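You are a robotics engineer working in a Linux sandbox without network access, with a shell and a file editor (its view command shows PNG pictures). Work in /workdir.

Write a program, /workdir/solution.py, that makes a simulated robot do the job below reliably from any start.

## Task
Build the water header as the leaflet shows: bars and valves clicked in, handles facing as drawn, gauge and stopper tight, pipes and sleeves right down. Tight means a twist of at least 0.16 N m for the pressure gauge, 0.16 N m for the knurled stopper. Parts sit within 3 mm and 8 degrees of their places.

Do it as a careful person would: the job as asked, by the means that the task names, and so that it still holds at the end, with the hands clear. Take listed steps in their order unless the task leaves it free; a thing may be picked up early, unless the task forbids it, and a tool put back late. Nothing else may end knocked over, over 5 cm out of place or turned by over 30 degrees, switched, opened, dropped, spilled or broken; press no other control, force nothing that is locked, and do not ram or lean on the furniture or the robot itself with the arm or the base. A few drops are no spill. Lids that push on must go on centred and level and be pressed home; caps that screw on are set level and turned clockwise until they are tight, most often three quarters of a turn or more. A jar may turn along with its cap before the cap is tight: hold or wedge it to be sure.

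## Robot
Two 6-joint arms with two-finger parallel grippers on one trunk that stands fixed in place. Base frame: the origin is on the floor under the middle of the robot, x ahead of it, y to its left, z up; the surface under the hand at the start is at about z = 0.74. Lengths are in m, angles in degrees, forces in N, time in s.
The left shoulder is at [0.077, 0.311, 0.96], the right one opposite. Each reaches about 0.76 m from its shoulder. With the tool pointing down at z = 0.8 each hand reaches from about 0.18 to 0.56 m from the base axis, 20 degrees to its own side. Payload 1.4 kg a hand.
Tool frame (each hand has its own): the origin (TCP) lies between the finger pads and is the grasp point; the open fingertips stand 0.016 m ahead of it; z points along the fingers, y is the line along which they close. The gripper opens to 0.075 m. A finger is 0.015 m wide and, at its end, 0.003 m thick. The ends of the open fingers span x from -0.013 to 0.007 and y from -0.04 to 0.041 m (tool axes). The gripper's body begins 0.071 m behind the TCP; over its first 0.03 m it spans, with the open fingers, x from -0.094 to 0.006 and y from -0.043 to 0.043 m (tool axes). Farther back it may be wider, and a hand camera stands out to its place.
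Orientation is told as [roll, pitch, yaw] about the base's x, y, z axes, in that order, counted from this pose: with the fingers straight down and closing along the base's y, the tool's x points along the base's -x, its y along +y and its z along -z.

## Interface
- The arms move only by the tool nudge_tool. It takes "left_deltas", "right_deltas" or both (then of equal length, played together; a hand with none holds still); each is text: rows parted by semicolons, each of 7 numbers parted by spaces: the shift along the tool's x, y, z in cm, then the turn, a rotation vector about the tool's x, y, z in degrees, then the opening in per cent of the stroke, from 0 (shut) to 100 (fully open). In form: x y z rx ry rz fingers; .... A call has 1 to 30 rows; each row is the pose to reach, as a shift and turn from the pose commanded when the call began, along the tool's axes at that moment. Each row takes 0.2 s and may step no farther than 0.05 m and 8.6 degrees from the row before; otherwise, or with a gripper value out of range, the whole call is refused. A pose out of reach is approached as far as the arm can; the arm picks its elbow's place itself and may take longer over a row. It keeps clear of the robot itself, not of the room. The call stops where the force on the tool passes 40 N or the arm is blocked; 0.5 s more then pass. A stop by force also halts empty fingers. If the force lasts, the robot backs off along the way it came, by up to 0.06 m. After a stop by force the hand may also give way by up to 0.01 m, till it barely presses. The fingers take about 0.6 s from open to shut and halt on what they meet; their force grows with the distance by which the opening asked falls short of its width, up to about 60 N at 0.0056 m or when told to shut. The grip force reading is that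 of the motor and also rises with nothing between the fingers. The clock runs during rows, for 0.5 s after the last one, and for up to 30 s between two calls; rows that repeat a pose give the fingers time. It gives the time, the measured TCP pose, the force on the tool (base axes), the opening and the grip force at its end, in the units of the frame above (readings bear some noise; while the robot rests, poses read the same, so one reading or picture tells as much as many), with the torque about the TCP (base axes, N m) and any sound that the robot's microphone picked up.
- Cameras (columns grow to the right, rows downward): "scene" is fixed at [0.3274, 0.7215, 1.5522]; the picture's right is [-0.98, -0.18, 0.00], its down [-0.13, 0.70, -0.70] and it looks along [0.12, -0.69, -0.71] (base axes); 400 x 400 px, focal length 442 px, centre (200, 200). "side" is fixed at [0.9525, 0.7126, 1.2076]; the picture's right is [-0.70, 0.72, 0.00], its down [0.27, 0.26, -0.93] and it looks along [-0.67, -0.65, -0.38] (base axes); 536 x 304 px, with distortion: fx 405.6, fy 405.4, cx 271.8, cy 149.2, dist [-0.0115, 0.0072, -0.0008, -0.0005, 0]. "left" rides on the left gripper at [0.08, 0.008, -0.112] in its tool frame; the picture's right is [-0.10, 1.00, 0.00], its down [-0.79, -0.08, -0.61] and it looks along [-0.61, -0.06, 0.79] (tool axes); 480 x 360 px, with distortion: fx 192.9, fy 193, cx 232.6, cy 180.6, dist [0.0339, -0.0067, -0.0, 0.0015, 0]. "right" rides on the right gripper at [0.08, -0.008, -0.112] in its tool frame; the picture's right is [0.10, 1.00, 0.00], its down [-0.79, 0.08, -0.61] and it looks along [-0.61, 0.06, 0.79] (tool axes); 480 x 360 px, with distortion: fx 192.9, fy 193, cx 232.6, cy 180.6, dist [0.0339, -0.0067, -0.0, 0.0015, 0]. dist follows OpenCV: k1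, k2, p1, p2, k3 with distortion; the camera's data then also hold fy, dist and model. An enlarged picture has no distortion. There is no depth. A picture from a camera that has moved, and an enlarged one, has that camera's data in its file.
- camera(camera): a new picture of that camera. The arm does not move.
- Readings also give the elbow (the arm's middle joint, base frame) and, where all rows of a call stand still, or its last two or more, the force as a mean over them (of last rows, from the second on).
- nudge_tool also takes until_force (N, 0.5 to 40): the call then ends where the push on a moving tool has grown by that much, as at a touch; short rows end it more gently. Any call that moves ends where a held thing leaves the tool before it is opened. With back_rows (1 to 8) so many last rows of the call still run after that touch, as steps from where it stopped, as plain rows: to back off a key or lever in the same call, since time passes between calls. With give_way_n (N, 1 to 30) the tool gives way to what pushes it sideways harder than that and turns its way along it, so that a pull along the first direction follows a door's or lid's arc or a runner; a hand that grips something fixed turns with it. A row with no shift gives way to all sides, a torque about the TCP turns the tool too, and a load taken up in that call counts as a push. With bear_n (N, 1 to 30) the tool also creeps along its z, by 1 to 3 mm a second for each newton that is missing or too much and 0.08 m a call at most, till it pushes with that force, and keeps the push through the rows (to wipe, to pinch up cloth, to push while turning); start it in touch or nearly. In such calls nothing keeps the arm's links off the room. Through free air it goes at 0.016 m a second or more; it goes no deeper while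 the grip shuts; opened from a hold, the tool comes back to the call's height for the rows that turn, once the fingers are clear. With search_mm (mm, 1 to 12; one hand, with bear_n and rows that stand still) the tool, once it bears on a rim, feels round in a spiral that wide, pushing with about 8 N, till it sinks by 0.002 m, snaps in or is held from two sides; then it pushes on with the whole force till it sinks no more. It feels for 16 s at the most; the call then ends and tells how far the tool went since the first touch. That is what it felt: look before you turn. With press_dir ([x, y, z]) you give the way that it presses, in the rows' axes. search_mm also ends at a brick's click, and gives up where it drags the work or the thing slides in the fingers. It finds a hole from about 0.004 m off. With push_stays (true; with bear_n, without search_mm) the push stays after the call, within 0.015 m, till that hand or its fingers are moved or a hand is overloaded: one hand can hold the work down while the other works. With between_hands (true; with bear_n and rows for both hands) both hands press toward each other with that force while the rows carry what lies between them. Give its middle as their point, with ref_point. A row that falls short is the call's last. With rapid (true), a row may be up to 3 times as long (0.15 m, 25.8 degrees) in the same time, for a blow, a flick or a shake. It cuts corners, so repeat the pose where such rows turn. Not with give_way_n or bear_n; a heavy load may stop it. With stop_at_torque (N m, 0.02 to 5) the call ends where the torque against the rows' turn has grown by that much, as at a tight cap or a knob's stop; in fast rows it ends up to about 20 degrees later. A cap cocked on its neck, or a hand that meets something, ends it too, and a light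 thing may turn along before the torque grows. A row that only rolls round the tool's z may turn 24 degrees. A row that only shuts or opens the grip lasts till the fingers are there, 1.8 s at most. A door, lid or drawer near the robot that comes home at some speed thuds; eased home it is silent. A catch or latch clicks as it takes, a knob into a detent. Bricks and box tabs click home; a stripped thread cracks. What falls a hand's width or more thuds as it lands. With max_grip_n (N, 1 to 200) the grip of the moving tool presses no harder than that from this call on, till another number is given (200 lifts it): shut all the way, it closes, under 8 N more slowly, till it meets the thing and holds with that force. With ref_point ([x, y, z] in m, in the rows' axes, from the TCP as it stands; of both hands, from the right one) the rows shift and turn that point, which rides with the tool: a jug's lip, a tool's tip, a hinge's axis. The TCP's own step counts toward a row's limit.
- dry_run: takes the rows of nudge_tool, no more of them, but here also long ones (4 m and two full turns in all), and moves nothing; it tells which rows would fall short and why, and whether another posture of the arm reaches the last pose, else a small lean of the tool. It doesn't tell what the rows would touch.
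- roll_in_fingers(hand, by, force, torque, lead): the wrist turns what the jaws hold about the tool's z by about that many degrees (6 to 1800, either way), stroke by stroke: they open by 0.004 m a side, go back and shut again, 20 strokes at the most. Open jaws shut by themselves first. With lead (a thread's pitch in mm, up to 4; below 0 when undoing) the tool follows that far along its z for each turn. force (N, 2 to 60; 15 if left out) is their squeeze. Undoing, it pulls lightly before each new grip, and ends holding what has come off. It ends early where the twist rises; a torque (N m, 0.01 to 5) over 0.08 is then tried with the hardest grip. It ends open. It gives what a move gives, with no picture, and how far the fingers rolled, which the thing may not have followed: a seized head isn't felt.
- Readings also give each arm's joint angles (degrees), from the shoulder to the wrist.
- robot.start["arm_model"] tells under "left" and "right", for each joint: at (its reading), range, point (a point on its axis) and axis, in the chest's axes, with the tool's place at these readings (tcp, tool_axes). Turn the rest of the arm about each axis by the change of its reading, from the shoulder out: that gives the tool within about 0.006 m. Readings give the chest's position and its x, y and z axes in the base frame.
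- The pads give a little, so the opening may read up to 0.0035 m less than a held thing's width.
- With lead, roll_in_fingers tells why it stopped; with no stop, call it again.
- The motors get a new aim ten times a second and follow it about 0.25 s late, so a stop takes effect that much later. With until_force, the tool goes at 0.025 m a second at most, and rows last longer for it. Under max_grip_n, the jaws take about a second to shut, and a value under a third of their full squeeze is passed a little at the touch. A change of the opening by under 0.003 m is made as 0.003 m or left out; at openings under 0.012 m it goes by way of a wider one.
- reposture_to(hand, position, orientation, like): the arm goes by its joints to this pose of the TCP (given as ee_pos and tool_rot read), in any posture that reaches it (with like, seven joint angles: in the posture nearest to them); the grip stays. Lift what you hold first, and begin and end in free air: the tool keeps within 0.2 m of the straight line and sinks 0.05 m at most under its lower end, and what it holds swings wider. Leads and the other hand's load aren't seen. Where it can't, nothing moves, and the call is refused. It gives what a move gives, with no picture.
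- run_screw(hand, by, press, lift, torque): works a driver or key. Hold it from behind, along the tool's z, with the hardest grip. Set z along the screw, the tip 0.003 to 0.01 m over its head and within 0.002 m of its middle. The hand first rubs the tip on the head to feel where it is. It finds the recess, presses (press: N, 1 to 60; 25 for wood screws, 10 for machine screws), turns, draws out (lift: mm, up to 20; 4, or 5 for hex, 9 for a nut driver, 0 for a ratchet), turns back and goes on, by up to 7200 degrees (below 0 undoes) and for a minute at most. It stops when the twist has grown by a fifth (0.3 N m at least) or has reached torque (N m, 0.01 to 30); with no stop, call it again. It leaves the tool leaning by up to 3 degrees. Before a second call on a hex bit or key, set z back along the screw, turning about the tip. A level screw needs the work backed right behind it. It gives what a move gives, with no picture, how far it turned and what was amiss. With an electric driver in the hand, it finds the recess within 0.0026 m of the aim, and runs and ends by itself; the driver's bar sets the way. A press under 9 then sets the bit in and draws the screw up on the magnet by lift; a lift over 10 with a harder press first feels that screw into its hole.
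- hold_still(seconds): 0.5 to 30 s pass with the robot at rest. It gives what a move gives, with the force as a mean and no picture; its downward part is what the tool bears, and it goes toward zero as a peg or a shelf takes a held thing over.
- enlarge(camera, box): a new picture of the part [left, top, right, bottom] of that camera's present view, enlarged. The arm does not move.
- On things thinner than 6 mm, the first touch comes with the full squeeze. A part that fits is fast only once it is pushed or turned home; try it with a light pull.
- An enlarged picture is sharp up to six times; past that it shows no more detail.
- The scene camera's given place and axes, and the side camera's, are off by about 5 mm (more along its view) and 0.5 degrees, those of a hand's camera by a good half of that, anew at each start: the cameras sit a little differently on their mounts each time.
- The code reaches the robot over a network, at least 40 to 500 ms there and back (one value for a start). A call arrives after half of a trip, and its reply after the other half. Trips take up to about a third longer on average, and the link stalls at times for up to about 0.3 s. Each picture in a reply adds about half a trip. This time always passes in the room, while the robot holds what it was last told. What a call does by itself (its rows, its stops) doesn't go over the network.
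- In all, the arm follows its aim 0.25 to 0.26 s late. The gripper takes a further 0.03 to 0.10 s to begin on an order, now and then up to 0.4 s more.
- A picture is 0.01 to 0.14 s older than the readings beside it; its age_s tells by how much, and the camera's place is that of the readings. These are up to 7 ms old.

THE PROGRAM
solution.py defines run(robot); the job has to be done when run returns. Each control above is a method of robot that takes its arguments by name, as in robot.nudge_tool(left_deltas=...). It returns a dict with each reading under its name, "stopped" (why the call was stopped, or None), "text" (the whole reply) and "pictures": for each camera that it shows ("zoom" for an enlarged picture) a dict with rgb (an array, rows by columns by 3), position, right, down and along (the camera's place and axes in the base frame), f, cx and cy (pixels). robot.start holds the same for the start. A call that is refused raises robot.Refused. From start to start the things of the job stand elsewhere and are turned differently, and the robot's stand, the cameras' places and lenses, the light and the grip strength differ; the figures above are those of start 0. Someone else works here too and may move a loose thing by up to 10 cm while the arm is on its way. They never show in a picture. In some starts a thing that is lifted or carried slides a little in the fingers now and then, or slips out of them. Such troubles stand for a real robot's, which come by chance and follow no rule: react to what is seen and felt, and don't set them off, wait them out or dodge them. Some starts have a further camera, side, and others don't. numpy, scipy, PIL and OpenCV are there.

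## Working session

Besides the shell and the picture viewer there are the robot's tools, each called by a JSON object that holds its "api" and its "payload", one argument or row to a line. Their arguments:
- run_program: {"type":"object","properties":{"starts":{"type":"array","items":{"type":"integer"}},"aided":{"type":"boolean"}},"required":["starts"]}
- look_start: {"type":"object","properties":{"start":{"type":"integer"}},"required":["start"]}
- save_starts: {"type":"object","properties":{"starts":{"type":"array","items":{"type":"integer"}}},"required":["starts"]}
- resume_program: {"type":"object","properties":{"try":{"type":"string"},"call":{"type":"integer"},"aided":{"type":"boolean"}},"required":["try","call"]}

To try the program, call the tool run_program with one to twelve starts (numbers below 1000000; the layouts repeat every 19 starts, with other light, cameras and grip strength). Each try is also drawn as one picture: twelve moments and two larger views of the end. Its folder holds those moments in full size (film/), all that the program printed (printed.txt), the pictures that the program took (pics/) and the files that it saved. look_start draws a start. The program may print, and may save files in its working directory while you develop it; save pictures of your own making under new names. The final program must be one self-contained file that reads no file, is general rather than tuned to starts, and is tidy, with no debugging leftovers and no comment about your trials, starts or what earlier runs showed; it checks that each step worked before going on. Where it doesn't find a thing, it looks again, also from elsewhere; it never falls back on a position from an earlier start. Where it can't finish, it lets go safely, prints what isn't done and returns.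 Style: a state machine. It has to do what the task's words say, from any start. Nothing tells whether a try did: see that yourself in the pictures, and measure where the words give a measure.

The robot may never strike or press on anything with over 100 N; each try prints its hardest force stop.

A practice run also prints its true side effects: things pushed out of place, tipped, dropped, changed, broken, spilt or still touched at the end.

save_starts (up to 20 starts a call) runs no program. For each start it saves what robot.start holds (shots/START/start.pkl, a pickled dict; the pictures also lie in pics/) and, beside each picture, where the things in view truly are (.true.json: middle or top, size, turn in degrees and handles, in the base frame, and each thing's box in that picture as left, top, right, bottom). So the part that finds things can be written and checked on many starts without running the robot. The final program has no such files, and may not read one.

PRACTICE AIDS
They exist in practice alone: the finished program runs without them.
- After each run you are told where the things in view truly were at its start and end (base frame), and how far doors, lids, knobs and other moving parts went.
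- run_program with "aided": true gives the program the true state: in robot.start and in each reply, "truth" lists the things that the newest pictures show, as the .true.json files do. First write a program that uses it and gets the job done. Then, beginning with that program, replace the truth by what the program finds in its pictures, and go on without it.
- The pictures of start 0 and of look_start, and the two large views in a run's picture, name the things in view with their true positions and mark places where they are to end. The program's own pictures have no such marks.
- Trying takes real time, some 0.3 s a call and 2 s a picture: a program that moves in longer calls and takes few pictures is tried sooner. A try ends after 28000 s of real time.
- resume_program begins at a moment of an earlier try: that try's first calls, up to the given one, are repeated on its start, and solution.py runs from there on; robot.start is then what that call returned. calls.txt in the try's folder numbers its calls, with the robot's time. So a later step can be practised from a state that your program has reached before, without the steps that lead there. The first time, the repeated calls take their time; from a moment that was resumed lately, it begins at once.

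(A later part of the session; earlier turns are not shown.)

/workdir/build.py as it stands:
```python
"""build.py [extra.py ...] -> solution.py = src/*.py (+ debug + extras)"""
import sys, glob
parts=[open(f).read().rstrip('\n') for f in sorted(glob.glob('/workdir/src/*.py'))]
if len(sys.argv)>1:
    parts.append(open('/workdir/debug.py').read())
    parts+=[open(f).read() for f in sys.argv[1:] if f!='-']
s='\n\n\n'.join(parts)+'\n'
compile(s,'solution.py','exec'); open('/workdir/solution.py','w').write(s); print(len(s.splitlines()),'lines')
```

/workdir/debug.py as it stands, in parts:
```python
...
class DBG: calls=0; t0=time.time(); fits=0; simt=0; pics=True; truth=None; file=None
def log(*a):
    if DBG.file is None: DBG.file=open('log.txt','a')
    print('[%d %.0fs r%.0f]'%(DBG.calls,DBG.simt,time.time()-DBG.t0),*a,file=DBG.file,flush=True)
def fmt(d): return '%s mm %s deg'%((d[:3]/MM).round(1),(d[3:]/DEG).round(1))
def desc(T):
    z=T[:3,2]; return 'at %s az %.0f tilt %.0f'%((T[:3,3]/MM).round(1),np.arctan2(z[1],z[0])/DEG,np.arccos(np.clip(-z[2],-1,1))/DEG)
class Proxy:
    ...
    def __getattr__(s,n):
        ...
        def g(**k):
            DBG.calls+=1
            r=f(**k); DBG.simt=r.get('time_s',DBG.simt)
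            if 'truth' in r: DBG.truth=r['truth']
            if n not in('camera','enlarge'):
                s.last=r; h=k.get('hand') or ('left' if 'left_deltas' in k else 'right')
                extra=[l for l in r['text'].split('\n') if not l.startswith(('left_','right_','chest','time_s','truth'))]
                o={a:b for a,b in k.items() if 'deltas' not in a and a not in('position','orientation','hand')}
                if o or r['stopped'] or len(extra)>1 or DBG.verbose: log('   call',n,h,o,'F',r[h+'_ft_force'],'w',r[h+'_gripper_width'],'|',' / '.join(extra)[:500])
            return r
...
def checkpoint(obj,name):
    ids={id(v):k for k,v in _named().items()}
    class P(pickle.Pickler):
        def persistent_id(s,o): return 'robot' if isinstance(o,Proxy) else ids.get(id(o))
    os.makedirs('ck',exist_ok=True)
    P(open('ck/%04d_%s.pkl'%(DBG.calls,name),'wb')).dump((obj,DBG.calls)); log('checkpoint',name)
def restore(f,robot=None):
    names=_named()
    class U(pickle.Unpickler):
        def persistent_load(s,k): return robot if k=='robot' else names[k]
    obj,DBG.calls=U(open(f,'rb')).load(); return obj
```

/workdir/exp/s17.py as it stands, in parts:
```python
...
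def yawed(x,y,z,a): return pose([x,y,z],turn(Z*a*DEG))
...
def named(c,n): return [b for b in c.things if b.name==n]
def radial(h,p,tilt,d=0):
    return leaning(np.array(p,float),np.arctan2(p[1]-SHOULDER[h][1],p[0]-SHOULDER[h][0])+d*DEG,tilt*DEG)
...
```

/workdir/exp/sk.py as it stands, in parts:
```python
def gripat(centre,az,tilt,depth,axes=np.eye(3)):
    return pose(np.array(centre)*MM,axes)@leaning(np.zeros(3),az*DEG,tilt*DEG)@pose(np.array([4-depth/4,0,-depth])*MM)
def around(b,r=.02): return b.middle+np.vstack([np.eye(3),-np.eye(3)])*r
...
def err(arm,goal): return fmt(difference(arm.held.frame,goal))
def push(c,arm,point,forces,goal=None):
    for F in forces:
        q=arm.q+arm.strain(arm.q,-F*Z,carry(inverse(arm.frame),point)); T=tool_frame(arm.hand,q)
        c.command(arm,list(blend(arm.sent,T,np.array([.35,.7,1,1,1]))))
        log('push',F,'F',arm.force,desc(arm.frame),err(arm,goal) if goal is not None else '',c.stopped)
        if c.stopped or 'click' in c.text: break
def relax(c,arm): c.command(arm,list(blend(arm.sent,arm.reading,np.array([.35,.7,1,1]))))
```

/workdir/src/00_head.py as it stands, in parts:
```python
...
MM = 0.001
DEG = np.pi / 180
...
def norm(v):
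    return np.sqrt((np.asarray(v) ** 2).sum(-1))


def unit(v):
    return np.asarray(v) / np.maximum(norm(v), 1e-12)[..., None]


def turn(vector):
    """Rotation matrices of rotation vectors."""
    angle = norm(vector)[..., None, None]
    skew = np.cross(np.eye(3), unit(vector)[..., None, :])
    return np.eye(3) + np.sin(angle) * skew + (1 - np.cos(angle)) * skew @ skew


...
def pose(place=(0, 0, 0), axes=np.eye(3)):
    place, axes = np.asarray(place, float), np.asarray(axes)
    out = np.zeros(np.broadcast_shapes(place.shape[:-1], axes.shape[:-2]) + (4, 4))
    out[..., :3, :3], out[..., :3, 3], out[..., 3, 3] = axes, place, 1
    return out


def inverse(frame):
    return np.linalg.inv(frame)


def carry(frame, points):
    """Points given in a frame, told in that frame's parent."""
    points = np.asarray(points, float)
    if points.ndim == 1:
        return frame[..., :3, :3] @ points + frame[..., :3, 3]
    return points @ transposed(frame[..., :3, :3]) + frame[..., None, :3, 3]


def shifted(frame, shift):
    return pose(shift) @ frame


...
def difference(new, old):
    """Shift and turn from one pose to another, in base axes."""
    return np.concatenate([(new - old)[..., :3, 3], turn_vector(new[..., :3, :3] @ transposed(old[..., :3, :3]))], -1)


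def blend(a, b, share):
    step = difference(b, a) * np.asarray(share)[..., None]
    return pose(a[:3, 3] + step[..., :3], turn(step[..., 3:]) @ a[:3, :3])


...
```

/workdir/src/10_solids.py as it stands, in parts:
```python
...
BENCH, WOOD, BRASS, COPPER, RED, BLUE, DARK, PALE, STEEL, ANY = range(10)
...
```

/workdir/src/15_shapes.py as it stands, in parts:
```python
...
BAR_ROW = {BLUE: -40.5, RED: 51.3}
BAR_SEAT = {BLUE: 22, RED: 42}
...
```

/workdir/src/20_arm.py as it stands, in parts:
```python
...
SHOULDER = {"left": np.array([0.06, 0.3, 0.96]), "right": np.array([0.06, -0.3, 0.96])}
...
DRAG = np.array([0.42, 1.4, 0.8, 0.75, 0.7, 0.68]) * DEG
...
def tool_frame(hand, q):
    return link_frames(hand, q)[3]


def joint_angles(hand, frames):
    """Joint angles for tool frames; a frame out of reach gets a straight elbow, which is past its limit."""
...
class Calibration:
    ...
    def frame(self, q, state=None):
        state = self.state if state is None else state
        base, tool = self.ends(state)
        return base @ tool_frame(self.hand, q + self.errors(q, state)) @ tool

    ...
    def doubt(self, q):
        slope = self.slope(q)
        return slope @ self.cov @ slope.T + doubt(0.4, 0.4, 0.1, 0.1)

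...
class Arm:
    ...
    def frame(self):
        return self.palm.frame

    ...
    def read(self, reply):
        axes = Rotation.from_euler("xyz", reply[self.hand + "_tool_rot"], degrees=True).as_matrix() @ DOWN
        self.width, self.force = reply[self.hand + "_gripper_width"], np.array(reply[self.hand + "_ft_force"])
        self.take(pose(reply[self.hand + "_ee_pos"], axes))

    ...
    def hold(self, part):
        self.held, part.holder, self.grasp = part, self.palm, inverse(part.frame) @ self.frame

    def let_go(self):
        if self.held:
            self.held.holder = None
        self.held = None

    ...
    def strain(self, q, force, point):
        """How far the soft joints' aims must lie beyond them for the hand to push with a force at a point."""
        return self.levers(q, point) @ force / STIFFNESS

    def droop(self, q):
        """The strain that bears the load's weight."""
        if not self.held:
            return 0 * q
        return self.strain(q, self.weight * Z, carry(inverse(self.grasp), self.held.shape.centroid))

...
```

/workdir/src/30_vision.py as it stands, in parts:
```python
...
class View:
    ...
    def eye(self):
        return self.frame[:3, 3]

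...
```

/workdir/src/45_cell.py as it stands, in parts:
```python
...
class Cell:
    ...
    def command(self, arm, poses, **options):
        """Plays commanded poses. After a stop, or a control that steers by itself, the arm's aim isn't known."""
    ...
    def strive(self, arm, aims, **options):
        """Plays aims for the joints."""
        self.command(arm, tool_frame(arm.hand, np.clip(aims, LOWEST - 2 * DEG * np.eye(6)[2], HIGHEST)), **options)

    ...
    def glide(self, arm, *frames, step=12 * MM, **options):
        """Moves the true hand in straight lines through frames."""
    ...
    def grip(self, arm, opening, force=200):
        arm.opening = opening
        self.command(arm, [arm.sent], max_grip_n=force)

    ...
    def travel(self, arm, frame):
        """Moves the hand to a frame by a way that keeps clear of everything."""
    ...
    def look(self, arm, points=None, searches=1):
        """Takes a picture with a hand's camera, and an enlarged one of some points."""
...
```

```bash
cd /workdir; ./L 016 400
```

```text
[37 47s r13] j 4 1 1.2:0.21(0.25) 1.2:-0.03(0.06) 1.5:-0.02(0.04) 1.5:-0.05(0.09) 1.8:0.24(0.06) 1.8:0.09(0.06) 2.1:0.46(0.09) 2.1:0.25(0.10) 2.4:0.84(0.09) 2.4:0.65(0.09)
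[47 58s r23] j 4 -1 1.2:0.01(0.03) 1.2:0.03(0.05) 1.5:-0.13(0.04) 1.5:0.00(0.20) 1.8:-0.20(0.18) 1.8:-0.30(0.01) 2.1:-0.02(0.11) 2.1:-0.07(0.06) 2.4:-0.15(0.08) 2.4:-0.91(0.07)
[51 62s r27] j 3 1 1.2:0.68(0.11) 1.2:0.26(0.09) 1.5:0.47(0.18) 1.5:0.91(0.09)
[63 74s r38] j 3 -1 1.2:0.01(0.05) 1.2:0.00(0.03) 1.5:-0.06(0.07) 1.5:-0.10(0.14) 1.8:0.14(0.16) 1.8:-0.11(0.09) 2.1:-0.09(0.07) 2.1:0.05(0.04) 2.4:0.02(0.01) 2.4:-0.17(0.06) 2.7:-0.63(0.05) 2.7:-1.61(0.06)
[73 85s r48] j 5 1 0.8:0.01(0.14) 0.8:0.01(0.03) 1.1:0.11(0.05) 1.1:-0.03(0.05) 1.4:0.02(0.04) 1.4:-0.01(0.07) 1.7:0.07(0.07) 1.7:0.15(0.08) 2.0:0.39(0.03) 2.0:0.26(0.06)
[83 95s r58] j 5 -1 0.8:-0.05(0.06) 0.8:-0.04(0.06) 1.1:-0.11(0.03) 1.1:-0.01(0.02) 1.4:-0.05(0.06) 1.4:-0.01(0.04) 1.7:-0.10(0.01) 1.7:-0.17(0.19) 2.0:-0.32(0.22) 2.0:-0.30(0.07)
```

```bash
cd /workdir; cat >> exp/sk.py <<'E'
def lags(arm): return (joint_angles(arm.hand,arm.sent)-arm.q-arm.droop(arm.q))/DEG
GAIN=np.array([1.0,1,.8,1.0,1.4,1.4])
def rest(arm): return arm.q+arm.lag.mean(0)+arm.droop(arm.q)
def tap(c,arm,dq):
    if not hasattr(arm,'thr'): arm.thr=np.array([[.35,2.5,1.5,1.6,1.4,1.4]]*2)*DEG
    side=(dq>0).astype(int); J=np.arange(6); q=arm.q; s=np.sign(dq)
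    base=rest(arm); c.strive(arm,np.array([base+s*(arm.thr[side,J]+GAIN*abs(dq)),base+dq]))
    got=arm.q-q
    arm.thr[side,J]+=abs(s)*np.clip(.7*GAIN*(abs(dq)-s*got)+.1*DEG*(s*got<.05*DEG),-.4*DEG,.35*DEG)
    log('   tap',dq/DEG,'got',got/DEG)
def landing(arm,entry,W):
    """joint changes that put the held part at entry"""
    G=inverse(arm.grasp); free=[0,1,3,4,5]; q=arm.q.copy()
    for it in range(3):
        F=arm.model.frame(q)@G; J=(difference(arm.model.frame(q+1e-5*np.eye(6))@G,F)/1e-5)[free]*W
        q[free]+=np.linalg.solve(J@J.T+np.diag(np.array([.004,0,.004,.008,.008])**2),J@(difference(entry,F)*W)-np.array([.004,0,.004,.008,.008])**2*(q-arm.q)[free])
    p=arm.q.copy()
    for it in range(3):
        F=arm.model.frame(p)@G; p[1]+=(entry-F)[2,3]/((arm.model.frame(p+1e-5*np.eye(6)[1])@G-F)[2,3]/1e-5)
    return q-arm.q,difference(arm.model.frame(p)@G,entry),p
def line_up(c,arm,entry,W,tol,n=10):
    for i in range(n):
        dq,e,p=landing(arm,entry,W); log('line',fmt(e),'height %.1f'%((arm.held.frame-entry)[2,3]/MM))
        if norm(e[:2])+W[5]*abs(e[5])<tol: return True
        dq[1]=0; dq[abs(dq)<np.array([.03,0,0,.06,.12,.15])*DEG]=0
        tap(c,arm,np.clip(dq,-1.2*DEG,1.2*DEG))
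def drop(c,arm,entry,W,depth):
    dq,e,p=landing(arm,shifted(entry,-depth*Z),W); base=rest(arm); d=np.eye(6)[1]*(p-arm.q)
    lag=np.eye(6)[1]*(arm.lag[1]-arm.lag[0])/2
    c.strive(arm,np.array([base+lag+d*s for s in(.25,.5,.75,1,1)])); log('dropped',err(arm,entry),arm.force,lags(arm))
E
cat > exp/e6.py <<'E'
def run(robot):
    robot=Proxy(robot)
    c=restore('/workdir/runs/013_start17/ck/0038_held.pkl',robot); arm=c.arms[0]; board=named(c,'board')[0]
    for a in c.arms: a.lag=np.array([-DRAG,DRAG]); a.weight=0
    arm.weight=3.5
    bar=arm.held; goal=board.frame@pose(np.array([BAR_ROW[RED],0,BAR_SEAT[RED]+13.5])*MM); entry=shifted(goal,.0185*Z)
    c.travel(arm,shifted(goal,.06*Z)@arm.grasp); bar.cov=doubt(1,1,1,1); c.look(arm)
    c.glide(arm,shifted(entry,[.003,0,.012])@arm.grasp,step=.007); c.look(arm); W=np.array([1,1,1,.04,.01,.08])
    line_up(c,arm,entry,W,.0007); bar.cov=doubt(1,1,1,1); c.look(arm); line_up(c,arm,entry,W,.0007)
    drop(c,arm,entry,W,.008); c.look(arm); log('seen',err(arm,goal)); checkpoint(c,'dropped')
    push(c,arm,bar.middle,[1,4,8,12,15],goal); relax(c,arm); bar.cov=doubt(1,1,1,1);c.look(arm); log('seen',err(arm,goal)); checkpoint(c,'pushed')
    c.grip(arm,.04); arm.let_go(); c.glide(arm,arm.frame@pose(-.05*Z)); bar.cov=doubt(1,2,1,1); c.look(arm); log('end',fmt(difference(bar.frame,goal))); checkpoint(c,'end')
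E
python build.py exp/s17.py exp/sk.py exp/e6.py
```

```text
1327 lines
```

{"api": "resume_program", "payload": {
  "try": "013_start17",
  "call": 38,
  "aided": true
}}

```text
start 17: the program ran to its end; ended at 79 s after 26 calls; force stops 0; side effects: none; picture: runs/017_start17/film.png
truly, at the start (base frame, m): blue pipe stub middle [0.524, 0.539, 0.796], turned -82.0 degrees; copper sleeve middle [0.389, -0.329, 0.764], turned -91.0 degrees; blue pipe stub middle [0.53, 0.49, 0.796], turned -82.0 degrees; copper sleeve middle [0.391, -0.279, 0.764], turned -91.0 degrees; blue pipe stub middle [0.537, 0.44, 0.796], turned -82.0 degrees; copper sleeve middle [0.392, -0.229, 0.764], turned -91.0 degrees; red pipe stub middle [0.543, 0.391, 0.796], turned -82.0 degrees; copper sleeve middle [0.393, -0.179, 0.764], turned -91.0 degrees; red pipe stub middle [0.55, 0.341, 0.796], turned -82.0 degrees; copper sleeve middle [0.394, -0.129, 0.764], turned -91.0 degrees; cold water bar middle [0.389, 0.289, 0.77], turned 75.0 degrees; blue handled valve middle [0.463, -0.131, 0.778], turned -91.0 degrees; blue handled valve middle [0.462, -0.181, 0.778], turned -91.0 degrees; blue handled valve middle [0.461, -0.231, 0.778], turned -91.0 degrees; hot water bar middle [0.462, 0.431, 0.777], turned -82.0 degrees; red handled valve middle [0.459, -0.281, 0.778], turned -91.0 degrees
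truly, at the end (base frame, m): blue pipe stub middle [0.524, 0.539, 0.796], turned -82.0 degrees; copper sleeve middle [0.389, -0.329, 0.764], turned -91.0 degrees; blue pipe stub middle [0.53, 0.49, 0.796], turned -82.0 degrees; copper sleeve middle [0.391, -0.279, 0.764], turned -91.0 degrees; blue pipe stub middle [0.537, 0.44, 0.796], turned -82.0 degrees; copper sleeve middle [0.392, -0.229, 0.764], turned -91.0 degrees; red pipe stub middle [0.543, 0.391, 0.796], turned -82.0 degrees; copper sleeve middle [0.393, -0.179, 0.764], turned -91.0 degrees; red pipe stub middle [0.55, 0.341, 0.796], turned -82.0 degrees; copper sleeve middle [0.394, -0.129, 0.764], turned -91.0 degrees; cold water bar middle [0.389, 0.289, 0.77], turned 77.0 degrees; blue handled valve middle [0.463, -0.131, 0.778], turned -91.0 degrees; blue handled valve middle [0.462, -0.181, 0.778], turned -91.0 degrees; blue handled valve middle [0.461, -0.231, 0.778], turned -91.0 degrees; hot water bar middle [0.602, 0.098, 0.804], turned -90.0 degrees; red handled valve middle [0.459, -0.281, 0.778], turned -91.0 degrees
```

```bash
cd /workdir; ./L 017 200
```

```text
[40 52s r9]    fit left moved [-2.3  0.9 -1. ] mm [ 0.1 -0.2 -0.4] deg sup 0.83 n 920 0.1s held 0.80
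[42 54s r12]    fit left moved [-0.6 -1.2 -0. ] mm [ 0.  -0.  -0.2] deg sup 0.84 n 871 0.1s held 0.80
[42 54s r12] line [ 0.2 -1.1 -0. ] mm [ 0.6  1.3 -0.2] deg height 10.4
[43 55s r14]    tap [ 0.32  0.    0.    0.19  0.6  -0.3 ] got [ 0.28 -0.15  0.17  0.65  0.68 -0.42]
[43 55s r14] line [-2.5  0.1 -0. ] mm [0.1 2.1 0. ] deg height 9.4
[44 56s r16]    tap [ 0.05  0.    0.   -0.63  0.    0.  ] got [-0.02  0.03 -0.1   0.1  -0.11 -0.02]
[44 56s r16] line [-2.5  0.3 -0. ] mm [0.2 2.1 0.1] deg height 9.6
[45 57s r17]    tap [ 0.07  0.    0.   -0.62  0.    0.  ] got [ 0.04 -0.03  0.05 -0.14  0.04 -0.03]
[45 57s r17] line [-2.   0.4  0. ] mm [0.1 2.  0.1] deg height 9.8
[46 58s r19]    tap [ 0.03  0.    0.   -0.53  0.    0.17] got [ 0.07 -0.1   0.23 -0.44  0.04  0.18]
[46 58s r19] line [-1.1  0.8 -0. ] mm [0.1 1.8 0. ] deg height 10.3
[47 60s r20]    tap [-0.04  0.    0.   -0.33  0.    0.  ] got [-0.11  0.03 -0.06 -0.38 -0.06 -0.02]
[47 60s r20] line [ 0.2 -0.8  0. ] mm [ 0.   1.4 -0. ] deg height 11.1
[48 60s r22]    tap [0.07 0.   0.   0.12 0.   0.  ] got [ 0.07  0.    0.03  0.08 -0.09 -0.04]
[48 60s r22] line [0.2 0.4 0. ] mm [0.1 1.5 0.1] deg height 10.7
[49 60s r23]    fit left moved [ 0.3  0.3 -0.8] mm [ 0.  0. -0.] deg sup 0.85 n 866 0.1s held 0.80
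[49 60s r23] line [ 0.8  0.2 -0. ] mm [0.1 1.4 0.1] deg height 10.0
[50 62s r25]    tap [0.   0.   0.   0.17 0.   0.  ] got [ 0.01 -0.09  0.17  0.33  0.01 -0.03]
[50 62s r25] line [-0.9  1.  -0. ] mm [0.2 1.7 0.1] deg height 9.2
[51 63s r26]    tap [-0.04  0.    0.   -0.32  0.    0.  ] got [ 0.    0.02 -0.11 -0.01 -0.02  0.02]
[51 63s r26] line [-0.5  1.  -0. ] mm [0.2 1.6 0.1] deg height 9.7
[52 64s r28]    tap [-0.04  0.    0.   -0.2   0.    0.  ] got [-0.03 -0.05  0.14 -0.3  -0.03 -0.07]
[52 64s r28] line [ 0.   0.4 -0. ] mm [0.1 1.5 0.2] deg height 9.9
[53 66s r30] dropped [-1.1  0.6 -8.4] mm [0.3 2.  0. ] deg [-5.7  2.4 -3.3] [ 0.13  1.42 -0.29  0.1  -0.04 -0.22]
[54 66s r31]    fit left moved [0.6 0.2 0.6] mm [-0.   0.1  0. ] deg sup 0.81 n 769 0.1s held 0.78
[54 66s r31] seen [ 0.2  0.7 10.7] mm [0.3 2.  0. ] deg
[54 66s r31] checkpoint dropped
[55 68s r34] push 1 F [-1.7  2.1 -1. ] at [596.9  95.3 836.5] az -9 tilt 35 [-1.   0.4  9.6] mm [ 0.4  2.2 -0.1] deg None
[56 69s r36] push 4 F [-0.5  0.8 -0.3] at [595.4  94.7 828. ] az -9 tilt 35 [-2.9 -0.2  1. ] mm [ 0.5  2.7 -0.6] deg None
[57 71s r39] push 8 F [ 3.4 -1.3  6.1] at [594.6  94.3 825.2] az -10 tilt 34 [-3.9 -0.7 -1.8] mm [ 0.4  2.9 -0.8] deg None
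[58 72s r42] push 12 F [ 5.2 -2.4 13.4] at [593.8  93.4 823.4] az -10 tilt 34 [-4.8 -1.6 -3.6] mm [ 0.4  3.1 -0.9] deg None
[59 74s r45] push 15 F [-2.3  1.  15.9] at [592.2  94.1 821.6] az -10 tilt 34 [-6.6 -0.8 -5.4] mm [ 0.5  3.4 -0.9] deg None
[61 76s r49]    fit left moved [0.9 1.4 0.5] mm [ 0.  -0.   0.3] deg sup 0.83 n 738 0.1s held 0.79
[61 76s r49] seen [ 0.1 -0.5  1.2] mm [-0.1  0.6  0.5] deg
[61 76s r49] checkpoint pushed
[62 77s r51]    call nudge_tool left {'max_grip_n': 200} F [3.5, -1.1, 1.7] w 0.0396 | 
[64 79s r53]    fit left moved [ 0.4  1.3 -1.2] mm [-0.1  0.1  0. ] deg sup 0.83 n 684 0.1s 
[64 79s r53] end [1.2 0.8 0.8] mm [0.1 0.  0.6] deg
[64 79s r53] checkpoint end
```

```bash
cd /workdir; cat >> exp/sk.py <<'E'
def shove(arm,F,point):
    out=unit((point-SHOULDER[arm.hand])*[1,1,0]); P=carry(inverse(arm.frame),point)
    for r in np.arange(0,.7,.05):
        dq=arm.strain(arm.q,F*(r*out-Z),P)
        if abs(dq[3:]).max()<7*DEG: break
    return dq
def push(c,arm,point,forces,goal=None,part=None):
    for F in forces:
        T=tool_frame(arm.hand,arm.q+shove(arm,F,point))
        c.command(arm,list(blend(arm.sent,T,np.array([.5,1,1,1]))))
        log('push',F,'F',arm.force,desc(arm.frame),err(arm,goal) if goal is not None else '',c.stopped)
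        if c.stopped or 'click' in c.text: break
def truth(n): return [t for t in DBG.truth if t['name']==n]
E
cat > exp/e7.py <<'E'
def run(robot):
    robot=Proxy(robot)
    c=restore('/workdir/runs/017_start17/ck/0064_end.pkl',robot); arm=c.arms[0]; board=named(c,'board')[0]; bar=named(c,'hot water bar')[0]
    c.grip(arm,0)
    for y in(-.015,.04,-.04):
        P=carry(bar.frame,[0,y,.0136]); T=radial('left',P,33)@pose([-.003,0,-.016])
        c.travel(arm,shifted(T,.03*Z)); c.glide(arm,shifted(T,-.003*Z),free=False)
        push(c,arm,P,[8,14,18,22,26,29]); log(c.text[-200:]); relax(c,arm); c.glide(arm,shifted(T,.03*Z)); bar.cov=doubt(1,2,1,1); c.look(arm); log(truth(bar.name)); checkpoint(c,'pressed')
E
python build.py exp/s17.py exp/sk.py exp/e7.py
```

```text
1336 lines
```

{"api": "resume_program", "payload": {
  "try": "017_start17",
  "call": 64,
  "aided": true
}}

```text
start 17: the program ran to its end; ended at 128 s after 35 calls; force stops 0; side effects: none; picture: runs/018_start17/film.png
truly, at the start (base frame, m): blue pipe stub middle [0.524, 0.539, 0.796], turned -82.0 degrees; copper sleeve middle [0.389, -0.329, 0.764], turned -91.0 degrees; blue pipe stub middle [0.53, 0.49, 0.796], turned -82.0 degrees; copper sleeve middle [0.391, -0.279, 0.764], turned -91.0 degrees; blue pipe stub middle [0.537, 0.44, 0.796], turned -82.0 degrees; copper sleeve middle [0.392, -0.229, 0.764], turned -91.0 degrees; red pipe stub middle [0.543, 0.391, 0.796], turned -82.0 degrees; copper sleeve middle [0.393, -0.179, 0.764], turned -91.0 degrees; red pipe stub middle [0.55, 0.341, 0.796], turned -82.0 degrees; copper sleeve middle [0.394, -0.129, 0.764], turned -91.0 degrees; cold water bar middle [0.389, 0.289, 0.77], turned 75.0 degrees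; blue handled valve middle [0.463, -0.131, 0.778], turned -91.0 degrees; blue handled valve middle [0.462, -0.181, 0.778], turned -91.0 degrees; blue handled valve middle [0.461, -0.231, 0.778], turned -91.0 degrees; hot water bar middle [0.462, 0.431, 0.777], turned -82.0 degrees; red handled valve middle [0.459, -0.281, 0.778], turned -91.0 degrees
truly, at the end (base frame, m): blue pipe stub middle [0.524, 0.539, 0.796], turned -82.0 degrees; copper sleeve middle [0.389, -0.329, 0.764], turned -91.0 degrees; blue pipe stub middle [0.53, 0.49, 0.796], turned -82.0 degrees; copper sleeve middle [0.391, -0.279, 0.764], turned -91.0 degrees; blue pipe stub middle [0.537, 0.44, 0.796], turned -82.0 degrees; copper sleeve middle [0.392, -0.229, 0.764], turned -91.0 degrees; red pipe stub middle [0.543, 0.391, 0.796], turned -82.0 degrees; copper sleeve middle [0.393, -0.179, 0.764], turned -91.0 degrees; red pipe stub middle [0.55, 0.341, 0.796], turned -82.0 degrees; copper sleeve middle [0.394, -0.129, 0.764], turned -91.0 degrees; cold water bar middle [0.389, 0.289, 0.77], turned 77.0 degrees; blue handled valve middle [0.463, -0.131, 0.778], turned -91.0 degrees; blue handled valve middle [0.462, -0.181, 0.778], turned -91.0 degrees; blue handled valve middle [0.461, -0.231, 0.778], turned -91.0 degrees; hot water bar middle [0.602, 0.098, 0.803], turned -90.0 degrees; red handled valve middle [0.459, -0.281, 0.778], turned -91.0 degrees
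```

```bash
cd /workdir; ./L 018 250
```

```text
[65 80s r47]    call nudge_tool left {'max_grip_n': 200} F [10.1, -2.8, -1.3] w 0.0 | 
[68 85s r52] push 8 F [ 4.6 -1.   8.4] at [600.2  74.3 825.4] az -23 tilt 34  None
[69 87s r54] push 14 F [ 0.1  0.5 13. ] at [599.1  74.  823.1] az -23 tilt 33  None
[70 88s r57] push 18 F [-0.5 -0.9 16. ] at [598.7  73.8 821.9] az -23 tilt 33  None
[71 90s r59] push 22 F [-3.1  1.3 21.1] at [598.7  74.  820. ] az -23 tilt 33  None
[72 91s r61]    call nudge_tool left {} F [-8.9, 3.8, 24.8] w 0.0 |  / heard: snap
[72 91s r61] push 26 F [-8.9  3.8 24.8] at [598.3  74.4 818.4] az -23 tilt 33  None
[73 93s r63]    call nudge_tool left {} F [-3.3, 2.1, 5.5] w 0.0 |  / stops so far: 1 / stopped in row 4 (left hand): the arm was blocked (hand on something outside); the commanded pose i
[73 93s r63] push 29 F [-3.3  2.1  5.5] at [600.2  74.  825.2] az -23 tilt 34  stopped in row 4 (left hand): the arm was blocked (hand on something outside); the commanded pose is now the measured one
[73 93s r63] es: [[1.0, 0.0, 0.0002], [0.0, 1.0, 0.0], [-0.0002, 0.0, 1.0]]
stops so far: 1
stopped in row 4 (left hand): the arm was blocked (hand on something outside); the commanded pose is now the measured one
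[74 94s r65]    call nudge_tool left {} F [-3.0, 1.3, 3.3] w 0.0 |  / stops so far: 1
[75 96s r66]    call nudge_tool left {} F [-2.4, 1.2, -2.9] w 0.0 |  / stops so far: 1
[76 96s r67]    fit left moved [ 0.3  1.7 -1.1] mm [ 0.3 -0.1  0.1] deg sup 0.82 n 888 0.1s 
[76 96s r67] [{'name': 'hot water bar', 'centre': [0.602, 0.098, 0.803], 'size': [0.196, 0.028, 0.042], 'yaw': -90.0, 'tilt': 0, 'foot_top_z': [0.782, 0.824]}]
[76 96s r67] checkpoint pressed
[78 98s r70]    call nudge_tool left {} F [11.3, -3.8, -0.9] w 0.0 |  / stops so far: 1
[79 100s r71]    call nudge_tool left {} F [0.8, -0.2, 3.0] w 0.0 |  / stops so far: 1
[80 101s r73]    call nudge_tool left {} F [2.5, -1.7, 8.7] w 0.0 |  / stops so far: 1
[80 101s r73] push 8 F [ 2.5 -1.7  8.7] at [594.2 125.8 823.5] az -18 tilt 33  None
[81 103s r75]    call nudge_tool left {} F [-3.0, 1.5, 13.0] w 0.0 |  / stops so far: 1
[81 103s r75] push 14 F [-3.   1.5 13. ] at [593.1 125.6 821.7] az -19 tilt 33  None
[82 104s r77]    call nudge_tool left {} F [-1.1, 1.7, 16.1] w 0.0 |  / stops so far: 1
[82 104s r77] push 18 F [-1.1  1.7 16.1] at [592.4 125.7 820.6] az -18 tilt 33  None
[83 106s r79]    call nudge_tool left {} F [-0.8, 0.7, 22.0] w 0.0 |  / stops so far: 1
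[83 106s r79] push 22 F [-0.8  0.7 22. ] at [591.2 124.8 818.5] az -19 tilt 33  None
[84 107s r81]    call nudge_tool left {} F [-3.5, 1.1, 24.0] w 0.0 |  / stops so far: 1
[84 107s r81] push 26 F [-3.5  1.1 24. ] at [590.  124.5 816.5] az -19 tilt 32  None
[85 109s r83]    call nudge_tool left {} F [-3.2, 1.7, 27.3] w 0.0 |  / stops so far: 1
[85 109s r83] push 29 F [-3.2  1.7 27.3] at [589.6 124.2 813.2] az -19 tilt 32  None
[85 109s r83] 38]

chest position: [-0.0007, 0.0, 0.9601]
chest axes: [[1.0, 0.0, 0.0007], [0.0, 1.0, 0.0001], [-0.0007, -0.0001, 1.0]]
stops so far: 1
[86 110s r85]    call nudge_tool left {} F [-1.9, 0.6, 4.1] w 0.0 |  / stops so far: 1
[87 112s r87]    call nudge_tool left {} F [1.0, -0.5, -3.1] w 0.0 |  / stops so far: 1
[88 112s r88]    fit left moved [-0.8 -1.9 -0.9] mm [-0.3 -0.2 -0.5] deg sup 0.82 n 684 0.1s 
[88 112s r88] [{'name': 'hot water bar', 'centre': [0.602, 0.098, 0.803], 'size': [0.196, 0.028, 0.042], 'yaw': -90.0, 'tilt': 0, 'foot_top_z': [0.782, 0.824]}]
[88 112s r88] checkpoint pressed
[89 115s r90]    call nudge_tool left {} F [2.6, -1.0, 2.0] w 0.0 |  / stops so far: 1
[90 116s r91]    call nudge_tool left {} F [0.3, 0.1, 3.7] w 0.0 |  / stops so far: 1
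[91 118s r93]    call nudge_tool left {} F [3.6, -1.7, 7.5] w 0.0 |  / stops so far: 1
[91 118s r93] push 8 F [ 3.6 -1.7  7.5] at [596.7  48.  824. ] az -25 tilt 33  None
[92 119s r95]    call nudge_tool left {} F [-6.6, 3.4, 12.4] w 0.0 |  / stops so far: 1
[92 119s r95] push 14 F [-6.6  3.4 12.4] at [594.9  46.9 821.1] az -25 tilt 33  None
[93 121s r97]    call nudge_tool left {} F [1.9, -0.5, 18.4] w 0.0 |  / stops so far: 1
[93 121s r97] push 18 F [ 1.9 -0.5 18.4] at [594.9  46.6 820.1] az -25 tilt 33  None
[94 122s r99]    call nudge_tool left {} F [-1.6, 1.2, 20.2] w 0.0 |  / stops so far: 1
[94 122s r99] push 22 F [-1.6  1.2 20.2] at [594.2  47.  818.7] az -25 tilt 33  None
[95 124s r101]    call nudge_tool left {} F [-7.3, 3.4, 24.2] w 0.0 |  / stops so far: 1
[95 124s r101] push 26 F [-7.3  3.4 24.2] at [593.3  47.  816.5] az -25 tilt 33  None
[96 125s r103]    call nudge_tool left {} F [-3.7, 1.8, 5.0] w 0.0 |  / stops so far: 2 / stopped in row 3 (left hand): the arm was blocked (hand on something outside); the commanded pose
[96 125s r103] push 29 F [-3.7  1.8  5. ] at [596.5  46.7 824.8] az -25 tilt 34  stopped in row 3 (left hand): the arm was blocked (hand on something outside); the commanded pose is now the measured one
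[96 125s r103] es: [[1.0, 0.0, 0.0002], [0.0, 1.0, 0.0], [-0.0002, 0.0, 1.0]]
stops so far: 2
stopped in row 3 (left hand): the arm was blocked (hand on something outside); the commanded pose is now the measured one
[97 126s r104]    call nudge_tool left {} F [-4.7, 2.2, 3.1] w 0.0 |  / stops so far: 2
[98 128s r106]    call nudge_tool left {} F [-11.5, 5.6, -1.0] w 0.0 |  / stops so far: 2
[99 128s r107]    fit left moved [-0.2 -0.4  1.6] mm [ 0.4 -0.1 -0. ] deg sup 0.83 n 874 0.1s 
[99 128s r107] [{'name': 'hot water bar', 'centre': [0.602, 0.098, 0.803], 'size': [0.196, 0.028, 0.042], 'yaw': -90.0, 'tilt': 0, 'foot_top_z': [0.782, 0.824]}]
[99 128s r107] checkpoint pressed
```

```bash
cd /workdir
python - <<'E'
p='/workdir/debug.py'; s=open(p).read()
s=s.replace("if not l.startswith(('left_','right_','chest','time_s','truth'))]","if l and not l.startswith(('left_','right_','chest','time_s','truth','stops so far')) and 'joints allow' not in l]")
s=s.replace("if o or r['stopped'] or len(extra)>1 or DBG.verbose","if set(o)-{'max_grip_n'} or extra or DBG.verbose")
open(p,'w').write(s)
p='/workdir/exp/sk.py'; s=open(p).read()
s=s.replace("'click' in c.text","'heard' in c.text")
s+='''
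def settle(c,arm,T,tol=(1.2,1.2),n=6):
    W=np.array([1,1,1,.02,.02,.02]); lam=np.array([.004,.004,.05,.004,.012,.012])**2
    for i in range(n):
        e=difference(T,arm.frame); log('settle',fmt(-e))
        if norm(e[:2])<tol[0]*MM and abs(e[2])<tol[1]*MM: return
        J=difference(arm.model.frame(arm.q+1e-5*np.eye(6)),arm.frame)/1e-5*W
        dq=np.linalg.solve(J@J.T+np.diag(lam),J@(e*W)); dq[abs(dq)<np.array([.03,.06,.3,.1,.2,.3])*DEG]=0
        tap(c,arm,np.clip(dq,-1.2*DEG,1.2*DEG))
def pick(c,arm,part,G,width,force=200,lift=.04,room=.018,weight=.4):
    c.grip(arm,width+room)
    c.travel(arm,part.frame@G@pose(-.035*Z))
    part.cov=part.cov+doubt(1,.1,.1,1)
    c.look(arm,around(part,min(part.shape.size,.05)))
    T=part.frame@G; c.glide(arm,shifted(T,.001*Z),step=.008); settle(c,arm,T)
    c.grip(arm,0,force); c.command(arm,[arm.sent]); log('gripped',arm.width,fmt(difference(arm.frame,T)))
    arm.hold(part); part.cov=doubt(1,.7,1.5,1.5); arm.weight=weight
    c.glide(arm,shifted(arm.frame,lift*Z)); c.look(arm,around(part,min(part.shape.size,.05)))
    log('grasp vs plan',fmt(difference(arm.grasp,G)),'F',arm.force)
def release(c,arm,back=.04):
    c.grip(arm,arm.width+.014); arm.let_go(); c.glide(arm,arm.frame@pose(-back*Z))
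'''
open(p,'w').write(s)
E
cat > exp/e8.py <<'E'
def run(robot):
    robot=Proxy(robot)
    c=restore('/workdir/runs/018_start17/ck/0076_pressed.pkl',robot); L,R=c.arms; board=named(c,'board')[0]; bar=named(c,'hot water bar')[0]
    bar.frame=board.frame@pose(np.array([BAR_ROW[RED],0,BAR_SEAT[RED]+13.5])*MM); bar.cov=doubt(.3,.2,.2,.2)
    c.travel(L,radial('left',[.42,.3,.97],20))
    v=named(c,'red handled valve')[0]; G=gripat((0,0,41),5,25,3)
    pick(c,R,v,G,.023)
    st=yawed(.40,-.02,.74,0); c.travel(R,shifted(st,.03*Z)@R.grasp); c.look(R)
    c.glide(R,shifted(st,.002*Z)@R.grasp,step=.007); log('down',err(R,st)); c.glide(R,shifted(st,-.004*Z)@R.grasp,free=False); log('down',err(R,st),R.force)
    relax(c,R); release(c,R); v.cov=doubt(2,1,3,3); c.look(R,around(v)); log('stood',fmt(difference(v.frame,st)))
    c.travel(R,radial('right',[.36,-.3,.97],20)); checkpoint(c,'stood')
    G=gripat((0,0,41),-25,35,3); pick(c,L,v,G,.023)
    goal=bar.frame@pose([0,.06,.015]); entry=shifted(goal,.013*Z)
    c.travel(L,shifted(entry,.035*Z)@L.grasp); c.look(L)
    c.glide(L,shifted(entry,[.002,0,.008])@L.grasp,step=.007); c.look(L,around(v)-[0,0,.02]); W=np.array([1,1,1,.025,.025,.01])
    line_up(c,L,entry,W,.0007); c.look(L,around(v)-[0,0,.02]); line_up(c,L,entry,W,.0007); checkpoint(c,'lined')
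    drop(c,L,entry,W,.008); c.look(L); log('seen',err(L,goal)); checkpoint(c,'dropped')
    push(c,L,v.middle,[3,6,9,12,15,18,21,24,27],goal); relax(c,L); v.cov=doubt(1,1,1,1); c.look(L); log('seen',err(L,goal)); checkpoint(c,'pushed')
    release(c,L); v.cov=doubt(1,2,2,2); c.look(L,around(v)); log('end',fmt(difference(v.frame,goal))); checkpoint(c,'end')
E
python build.py exp/s17.py exp/sk.py exp/e8.py
```

```text
1368 lines
```

{"api": "resume_program", "payload": {
  "try": "018_start17",
  "call": 76,
  "aided": true
}}

```text
start 17: the program ran to its end; ended at 175 s after 65 calls; force stops 0; side effects: none; picture: runs/019_start17/film.png
truly, at the start (base frame, m): blue pipe stub middle [0.524, 0.539, 0.796], turned -82.0 degrees; copper sleeve middle [0.389, -0.329, 0.764], turned -91.0 degrees; blue pipe stub middle [0.53, 0.49, 0.796], turned -82.0 degrees; copper sleeve middle [0.391, -0.279, 0.764], turned -91.0 degrees; blue pipe stub middle [0.537, 0.44, 0.796], turned -82.0 degrees; copper sleeve middle [0.392, -0.229, 0.764], turned -91.0 degrees; red pipe stub middle [0.543, 0.391, 0.796], turned -82.0 degrees; copper sleeve middle [0.393, -0.179, 0.764], turned -91.0 degrees; red pipe stub middle [0.55, 0.341, 0.796], turned -82.0 degrees; copper sleeve middle [0.394, -0.129, 0.764], turned -91.0 degrees; cold water bar middle [0.389, 0.289, 0.77], turned 75.0 degrees; blue handled valve middle [0.463, -0.131, 0.778], turned -91.0 degrees; blue handled valve middle [0.462, -0.181, 0.778], turned -91.0 degrees; blue handled valve middle [0.461, -0.231, 0.778], turned -91.0 degrees; hot water bar middle [0.462, 0.431, 0.777], turned -82.0 degrees; red handled valve middle [0.459, -0.281, 0.778], turned -91.0 degrees
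truly, at the end (base frame, m): blue pipe stub middle [0.524, 0.539, 0.796], turned -82.0 degrees; copper sleeve middle [0.389, -0.329, 0.764], turned -91.0 degrees; blue pipe stub middle [0.53, 0.49, 0.796], turned -82.0 degrees; copper sleeve middle [0.39, -0.279, 0.764], turned -91.0 degrees; blue pipe stub middle [0.537, 0.44, 0.796], turned -82.0 degrees; copper sleeve middle [0.392, -0.229, 0.764], turned -91.0 degrees; red pipe stub middle [0.543, 0.391, 0.796], turned -82.0 degrees; copper sleeve middle [0.393, -0.179, 0.764], turned -91.0 degrees; red pipe stub middle [0.55, 0.341, 0.796], turned -82.0 degrees; copper sleeve middle [0.394, -0.129, 0.764], turned -91.0 degrees; cold water bar middle [0.389, 0.289, 0.77], turned 77.0 degrees; blue handled valve middle [0.463, -0.131, 0.778], turned -91.0 degrees; blue handled valve middle [0.462, -0.181, 0.778], turned -91.0 degrees; blue handled valve middle [0.461, -0.231, 0.778], turned -91.0 degrees; hot water bar middle [0.602, 0.098, 0.803], turned -90.0 degrees; red handled valve middle [0.595, 0.145, 0.844], turned -93.0 degrees
```

```bash
cd /workdir; ./L 019 170 | grep -v "   tap"
```

```text
[81 105s r19]    fit right moved [ 1.1 -1.6  0.4] mm [ 0.2  0.  -0.3] deg sup 0.75 n 1222 0.1s 
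[82 105s r20]    fit right moved [0.2 0.  0.3] mm [-0.1  0.   0.1] deg sup 0.76 n 387 0.0s 
[83 108s r21] settle [ 0.8 -3.3 -0.9] mm [-0.2  0.2 -0.4] deg
[84 108s r21] settle [ 0.3 -5.1 -0.8] mm [-0.3  0.3 -0.6] deg
[85 110s r22] settle [ 0.4 -4.7 -0.6] mm [-0.3  0.3 -0.5] deg
[86 111s r22] settle [ 1.6 -4.9  2.1] mm [-0.1 -0.1 -0.5] deg
[87 112s r23] settle [ 1.  -4.4  1.2] mm [-0.1 -0.  -0.5] deg
[88 113s r23] settle [ 0.1 -3.8 -0.5] mm [-0.2  0.3 -0.4] deg
[91 116s r27] gripped 0.0229 [ 0.1 -2.9 -0.7] mm [-0.2  0.3 -0.2] deg
[93 117s r30]    fit right moved [-0.5  2.  -1.5] mm [0.1 0.2 0.2] deg sup 0.77 n 1232 0.1s held 0.70
[94 117s r31]    fit right moved [-0.2 -0.   0. ] mm [ 0.  -0.1  0. ] deg sup 0.81 n 462 0.0s held 0.81
[94 117s r31] grasp vs plan [-1.2 -0.1 -0.6] mm [ 0.6 -0.3 -0.2] deg F [ 0.5  1.6 -4.1]
[96 122s r36]    fit right moved [-0.5  4.3 -0.5] mm [-0.1  0.3  0.3] deg sup 0.76 n 1068 0.1s held 0.71
[97 124s r38] down [ 4.6 -6.6 -0. ] mm [-0.6  0.3 -0.5] deg
[98 125s r39] down [ 3.  -4.3 -0.5] mm [-0.4  0.2 -0.2] deg [1.5 0.6 8.5]
[102 130s r45]    fit right moved [ 1.1 -1.6 -1. ] mm [-0.1  0.1 -0.3] deg sup 0.78 n 1160 0.1s 
[103 130s r45]    fit right moved [ 0.2 -0.2  0.1] mm [-0.  -0.1 -0.1] deg sup 0.85 n 216 0.0s 
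[103 130s r45] stood [ 4.6 -6.2 -0.1] mm [-0.   0.8 -0.8] deg
[104 135s r48] checkpoint stood
[107 140s r52]    fit left moved [ 2.7 -0.3  0.4] mm [ 0.3  0.2 -0.1] deg sup 0.81 n 1033 0.1s 
[108 140s r53]    fit left moved [ 0.5 -0.2 -0.2] mm [-0.1 -0.  -0.1] deg sup 0.81 n 486 0.0s 
[109 142s r54] settle [1.1 0.2 2.7] mm [-0.2 -0.1 -0.1] deg
[110 143s r55] settle [ 2.2 -1.5 -0.3] mm [-0.5 -0.3 -0.3] deg
[111 144s r55] settle [ 1.1  0.  -0.7] mm [-0.2  0.  -0.2] deg
[113 146s r57] gripped 0.0227 [ 1.4  0.2 -0.6] mm [-0.2 -0.1 -0.2] deg
[115 148s r60]    fit left moved [-2.  -1.4 -1.6] mm [ 0.3  0.2 -0.2] deg sup 0.80 n 1157 0.1s held 0.77
[116 148s r60]    fit left moved [ 0.5 -0.6 -0.6] mm [-0.  -0.   0.1] deg sup 0.80 n 746 0.1s held 0.83
[116 148s r60] grasp vs plan [ 0.  -0.  -1.7] mm [-1.3  0.1  0.5] deg F [ 0.  -0.6 -4.4]
[118 152s r64]    fit left moved [-0.3  0.6  1.5] mm [ 0.  -0.3 -0.1] deg sup 0.80 n 820 0.1s held 0.76
[120 153s r66]    fit left moved [0.1 1.3 0.3] mm [-0.2 -0.1  0. ] deg sup 0.79 n 847 0.1s held 0.72
[121 153s r67]    fit left moved [ 0.3  0.  -0.2] mm [ 0.  -0.1 -0. ] deg sup 0.87 n 235 0.0s held 0.82
[121 153s r67] line [ 1.8  3.8 -0. ] mm [0.1 0.8 0. ] deg height 10.0
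[122 155s r68] line [-0.6 -1.5 -0. ] mm [ 0.1  0.9 -0.5] deg height 11.0
[123 156s r69] line [0.  0.3 0. ] mm [ 0.3  0.8 -0.2] deg height 11.0
[124 156s r70]    fit left moved [-0.4 -0.9 -0.7] mm [ 0.1 -0.  -0.1] deg sup 0.79 n 888 0.1s held 0.71
[125 156s r70]    fit left moved [ 0.  -0.1 -0.2] mm [ 0. -0. -0.] deg sup 0.87 n 231 0.0s held 0.82
[125 156s r70] line [ 0.3 -0.9  0. ] mm [ 0.3  0.7 -0.5] deg height 10.0
[126 158s r71] line [-0.  0. -0.] mm [ 0.3  0.7 -0.4] deg height 10.1
[126 158s r71] checkpoint lined
[127 159s r73] dropped [-0.4 -0.7 -2.6] mm [ 0.4  1.  -0.5] deg [-6.9  0.7  2.1] [ 0.11  1.77 -0.04 -0.35  0.07 -0.11]
[128 159s r74]    fit left moved [ 0.2 -0.   0.8] mm [-0. -0. -0.] deg sup 0.80 n 922 0.1s held 0.73
[128 159s r74] seen [ 0.3 -0.8 11.2] mm [ 0.4  0.8 -0.5] deg
[128 159s r74] checkpoint dropped
[129 161s r76] push 3 F [-1.8 -0.2  0.5] at [598.8 146.  860.3] az -26 tilt 34 [-0.4 -0.5  9.5] mm [ 0.5  1.  -0.5] deg None
[130 162s r77] push 6 F [-0.9 -1.5  3.4] at [598.6 146.5 858.9] az -26 tilt 34 [-0.7  0.   8. ] mm [ 0.7  1.1 -0.5] deg None
[131 164s r79] push 9 F [-1.2  0.   6.7] at [598.3 146.5 856.1] az -26 tilt 34 [-1.1  0.1  5.2] mm [ 0.7  1.3 -0.5] deg None
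[132 165s r81] push 12 F [-1.5  0.7  9.2] at [596.9 146.5 851.4] az -26 tilt 33 [-2.8  0.3  0.4] mm [ 0.9  1.8 -0.5] deg None
[133 167s r82] push 15 F [-0.7  0.5 13.6] at [597.3 145.9 849.2] az -26 tilt 33 [-2.3 -0.3 -1.8] mm [ 1.   1.7 -0.4] deg None
[134 168s r84] push 18 F [-0.3  0.4 16.2] at [597.6 145.9 847.6] az -26 tilt 33 [-2.  -0.3 -3.4] mm [ 1.   1.7 -0.4] deg None
[135 170s r86]    call nudge_tool left {} F [-4.6, 2.1, 19.6] w 0.0227 | heard: snap
[135 170s r86] push 21 F [-4.6  2.1 19.6] at [597.3 145.9 843.4] az -25 tilt 33 [-2.3 -0.3 -7.6] mm [ 1.   1.6 -0.3] deg None
[137 171s r88]    fit left moved [ 0.  -0.2 -0.4] mm [-0.1 -0.  -0.1] deg sup 0.82 n 859 0.1s held 0.80
[137 171s r88] seen [ 1.3 -0.9 -1.3] mm [ 0.3  0.4 -0.5] deg
[137 171s r88] checkpoint pushed
[140 174s r91]    fit left moved [-0.7 -1.8 -1.1] mm [ 0.1 -0.  -0.1] deg sup 0.78 n 801 0.1s 
[141 174s r92]    fit left moved [ 0.3 -0.2 -0.2] mm [ 0.1 -0.  -0.1] deg sup 0.89 n 276 0.0s 
[141 174s r92] end [ 3.4 -1.6 -1.8] mm [-0.3 -3.6 -0.8] deg
[141 174s r92] checkpoint end
```

```bash
cd /workdir
cat > exp/e9.py <<'E'
def insert(c,L,v,goal,entry,name,forces):
    zoom=carry(entry,np.vstack([np.eye(3),-np.eye(3)])*.022)
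    c.travel(L,shifted(entry,.035*Z)@L.grasp); c.look(L)
    c.glide(L,shifted(entry,[.002,0,.008])@L.grasp,step=.007); c.look(L,zoom); W=np.array([1,1,1,.025,.025,.0])
    line_up(c,L,entry,W,.0005); c.look(L,zoom); line_up(c,L,entry,W,.0005); checkpoint(c,name+'lined')
    drop(c,L,entry,W,.008); c.look(L,zoom); log('seen',err(L,goal)); checkpoint(c,name+'dropped')
    push(c,L,v.middle,forces,goal); relax(c,L); v.cov=doubt(1,1,1,1); c.look(L); log('seen',err(L,goal)); checkpoint(c,name+'pushed')
def run(robot):
    robot=Proxy(robot)
    c=restore('/workdir/runs/019_start17/ck/0141_end.pkl',robot); L,R=c.arms; board=named(c,'board')[0]; bar=named(c,'hot water bar')[0]
    v=named(c,'red handled valve')[0]; v.frame=bar.frame@pose([0,.06,.015]); v.cov=doubt(.3,.2,.3,1)
    p=named(c,'red pipe stub')[1]; pick(c,L,p,gripat((0,0,40),-15,35,0),.0155,lift=.03,weight=.1)
    goal=v.frame@pose([0,0,.048]); entry=shifted(goal,.0194*Z)
    insert(c,L,p,goal,entry,'pipe',[3,6,9,12,15,18,21,24,27])
    release(c,L); p.cov=doubt(.5,2,1,1); c.look(L,around(p,.04)); log('end',fmt(difference(p.frame,goal))); checkpoint(c,'pipeend')
    s=named(c,'copper sleeve')[4]; pick(c,L,s,gripat((0,0,11.5),-42,35,9),.0185,lift=.03,weight=.1)
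    goal=v.frame@pose([0,0,.048],turn(20*DEG*Z)); entry=shifted(goal,.08*Z)
    insert(c,L,s,goal,entry,'sleeve',[3,5])
E
python build.py exp/s17.py exp/sk.py exp/e9.py
```

```text
1367 lines
```

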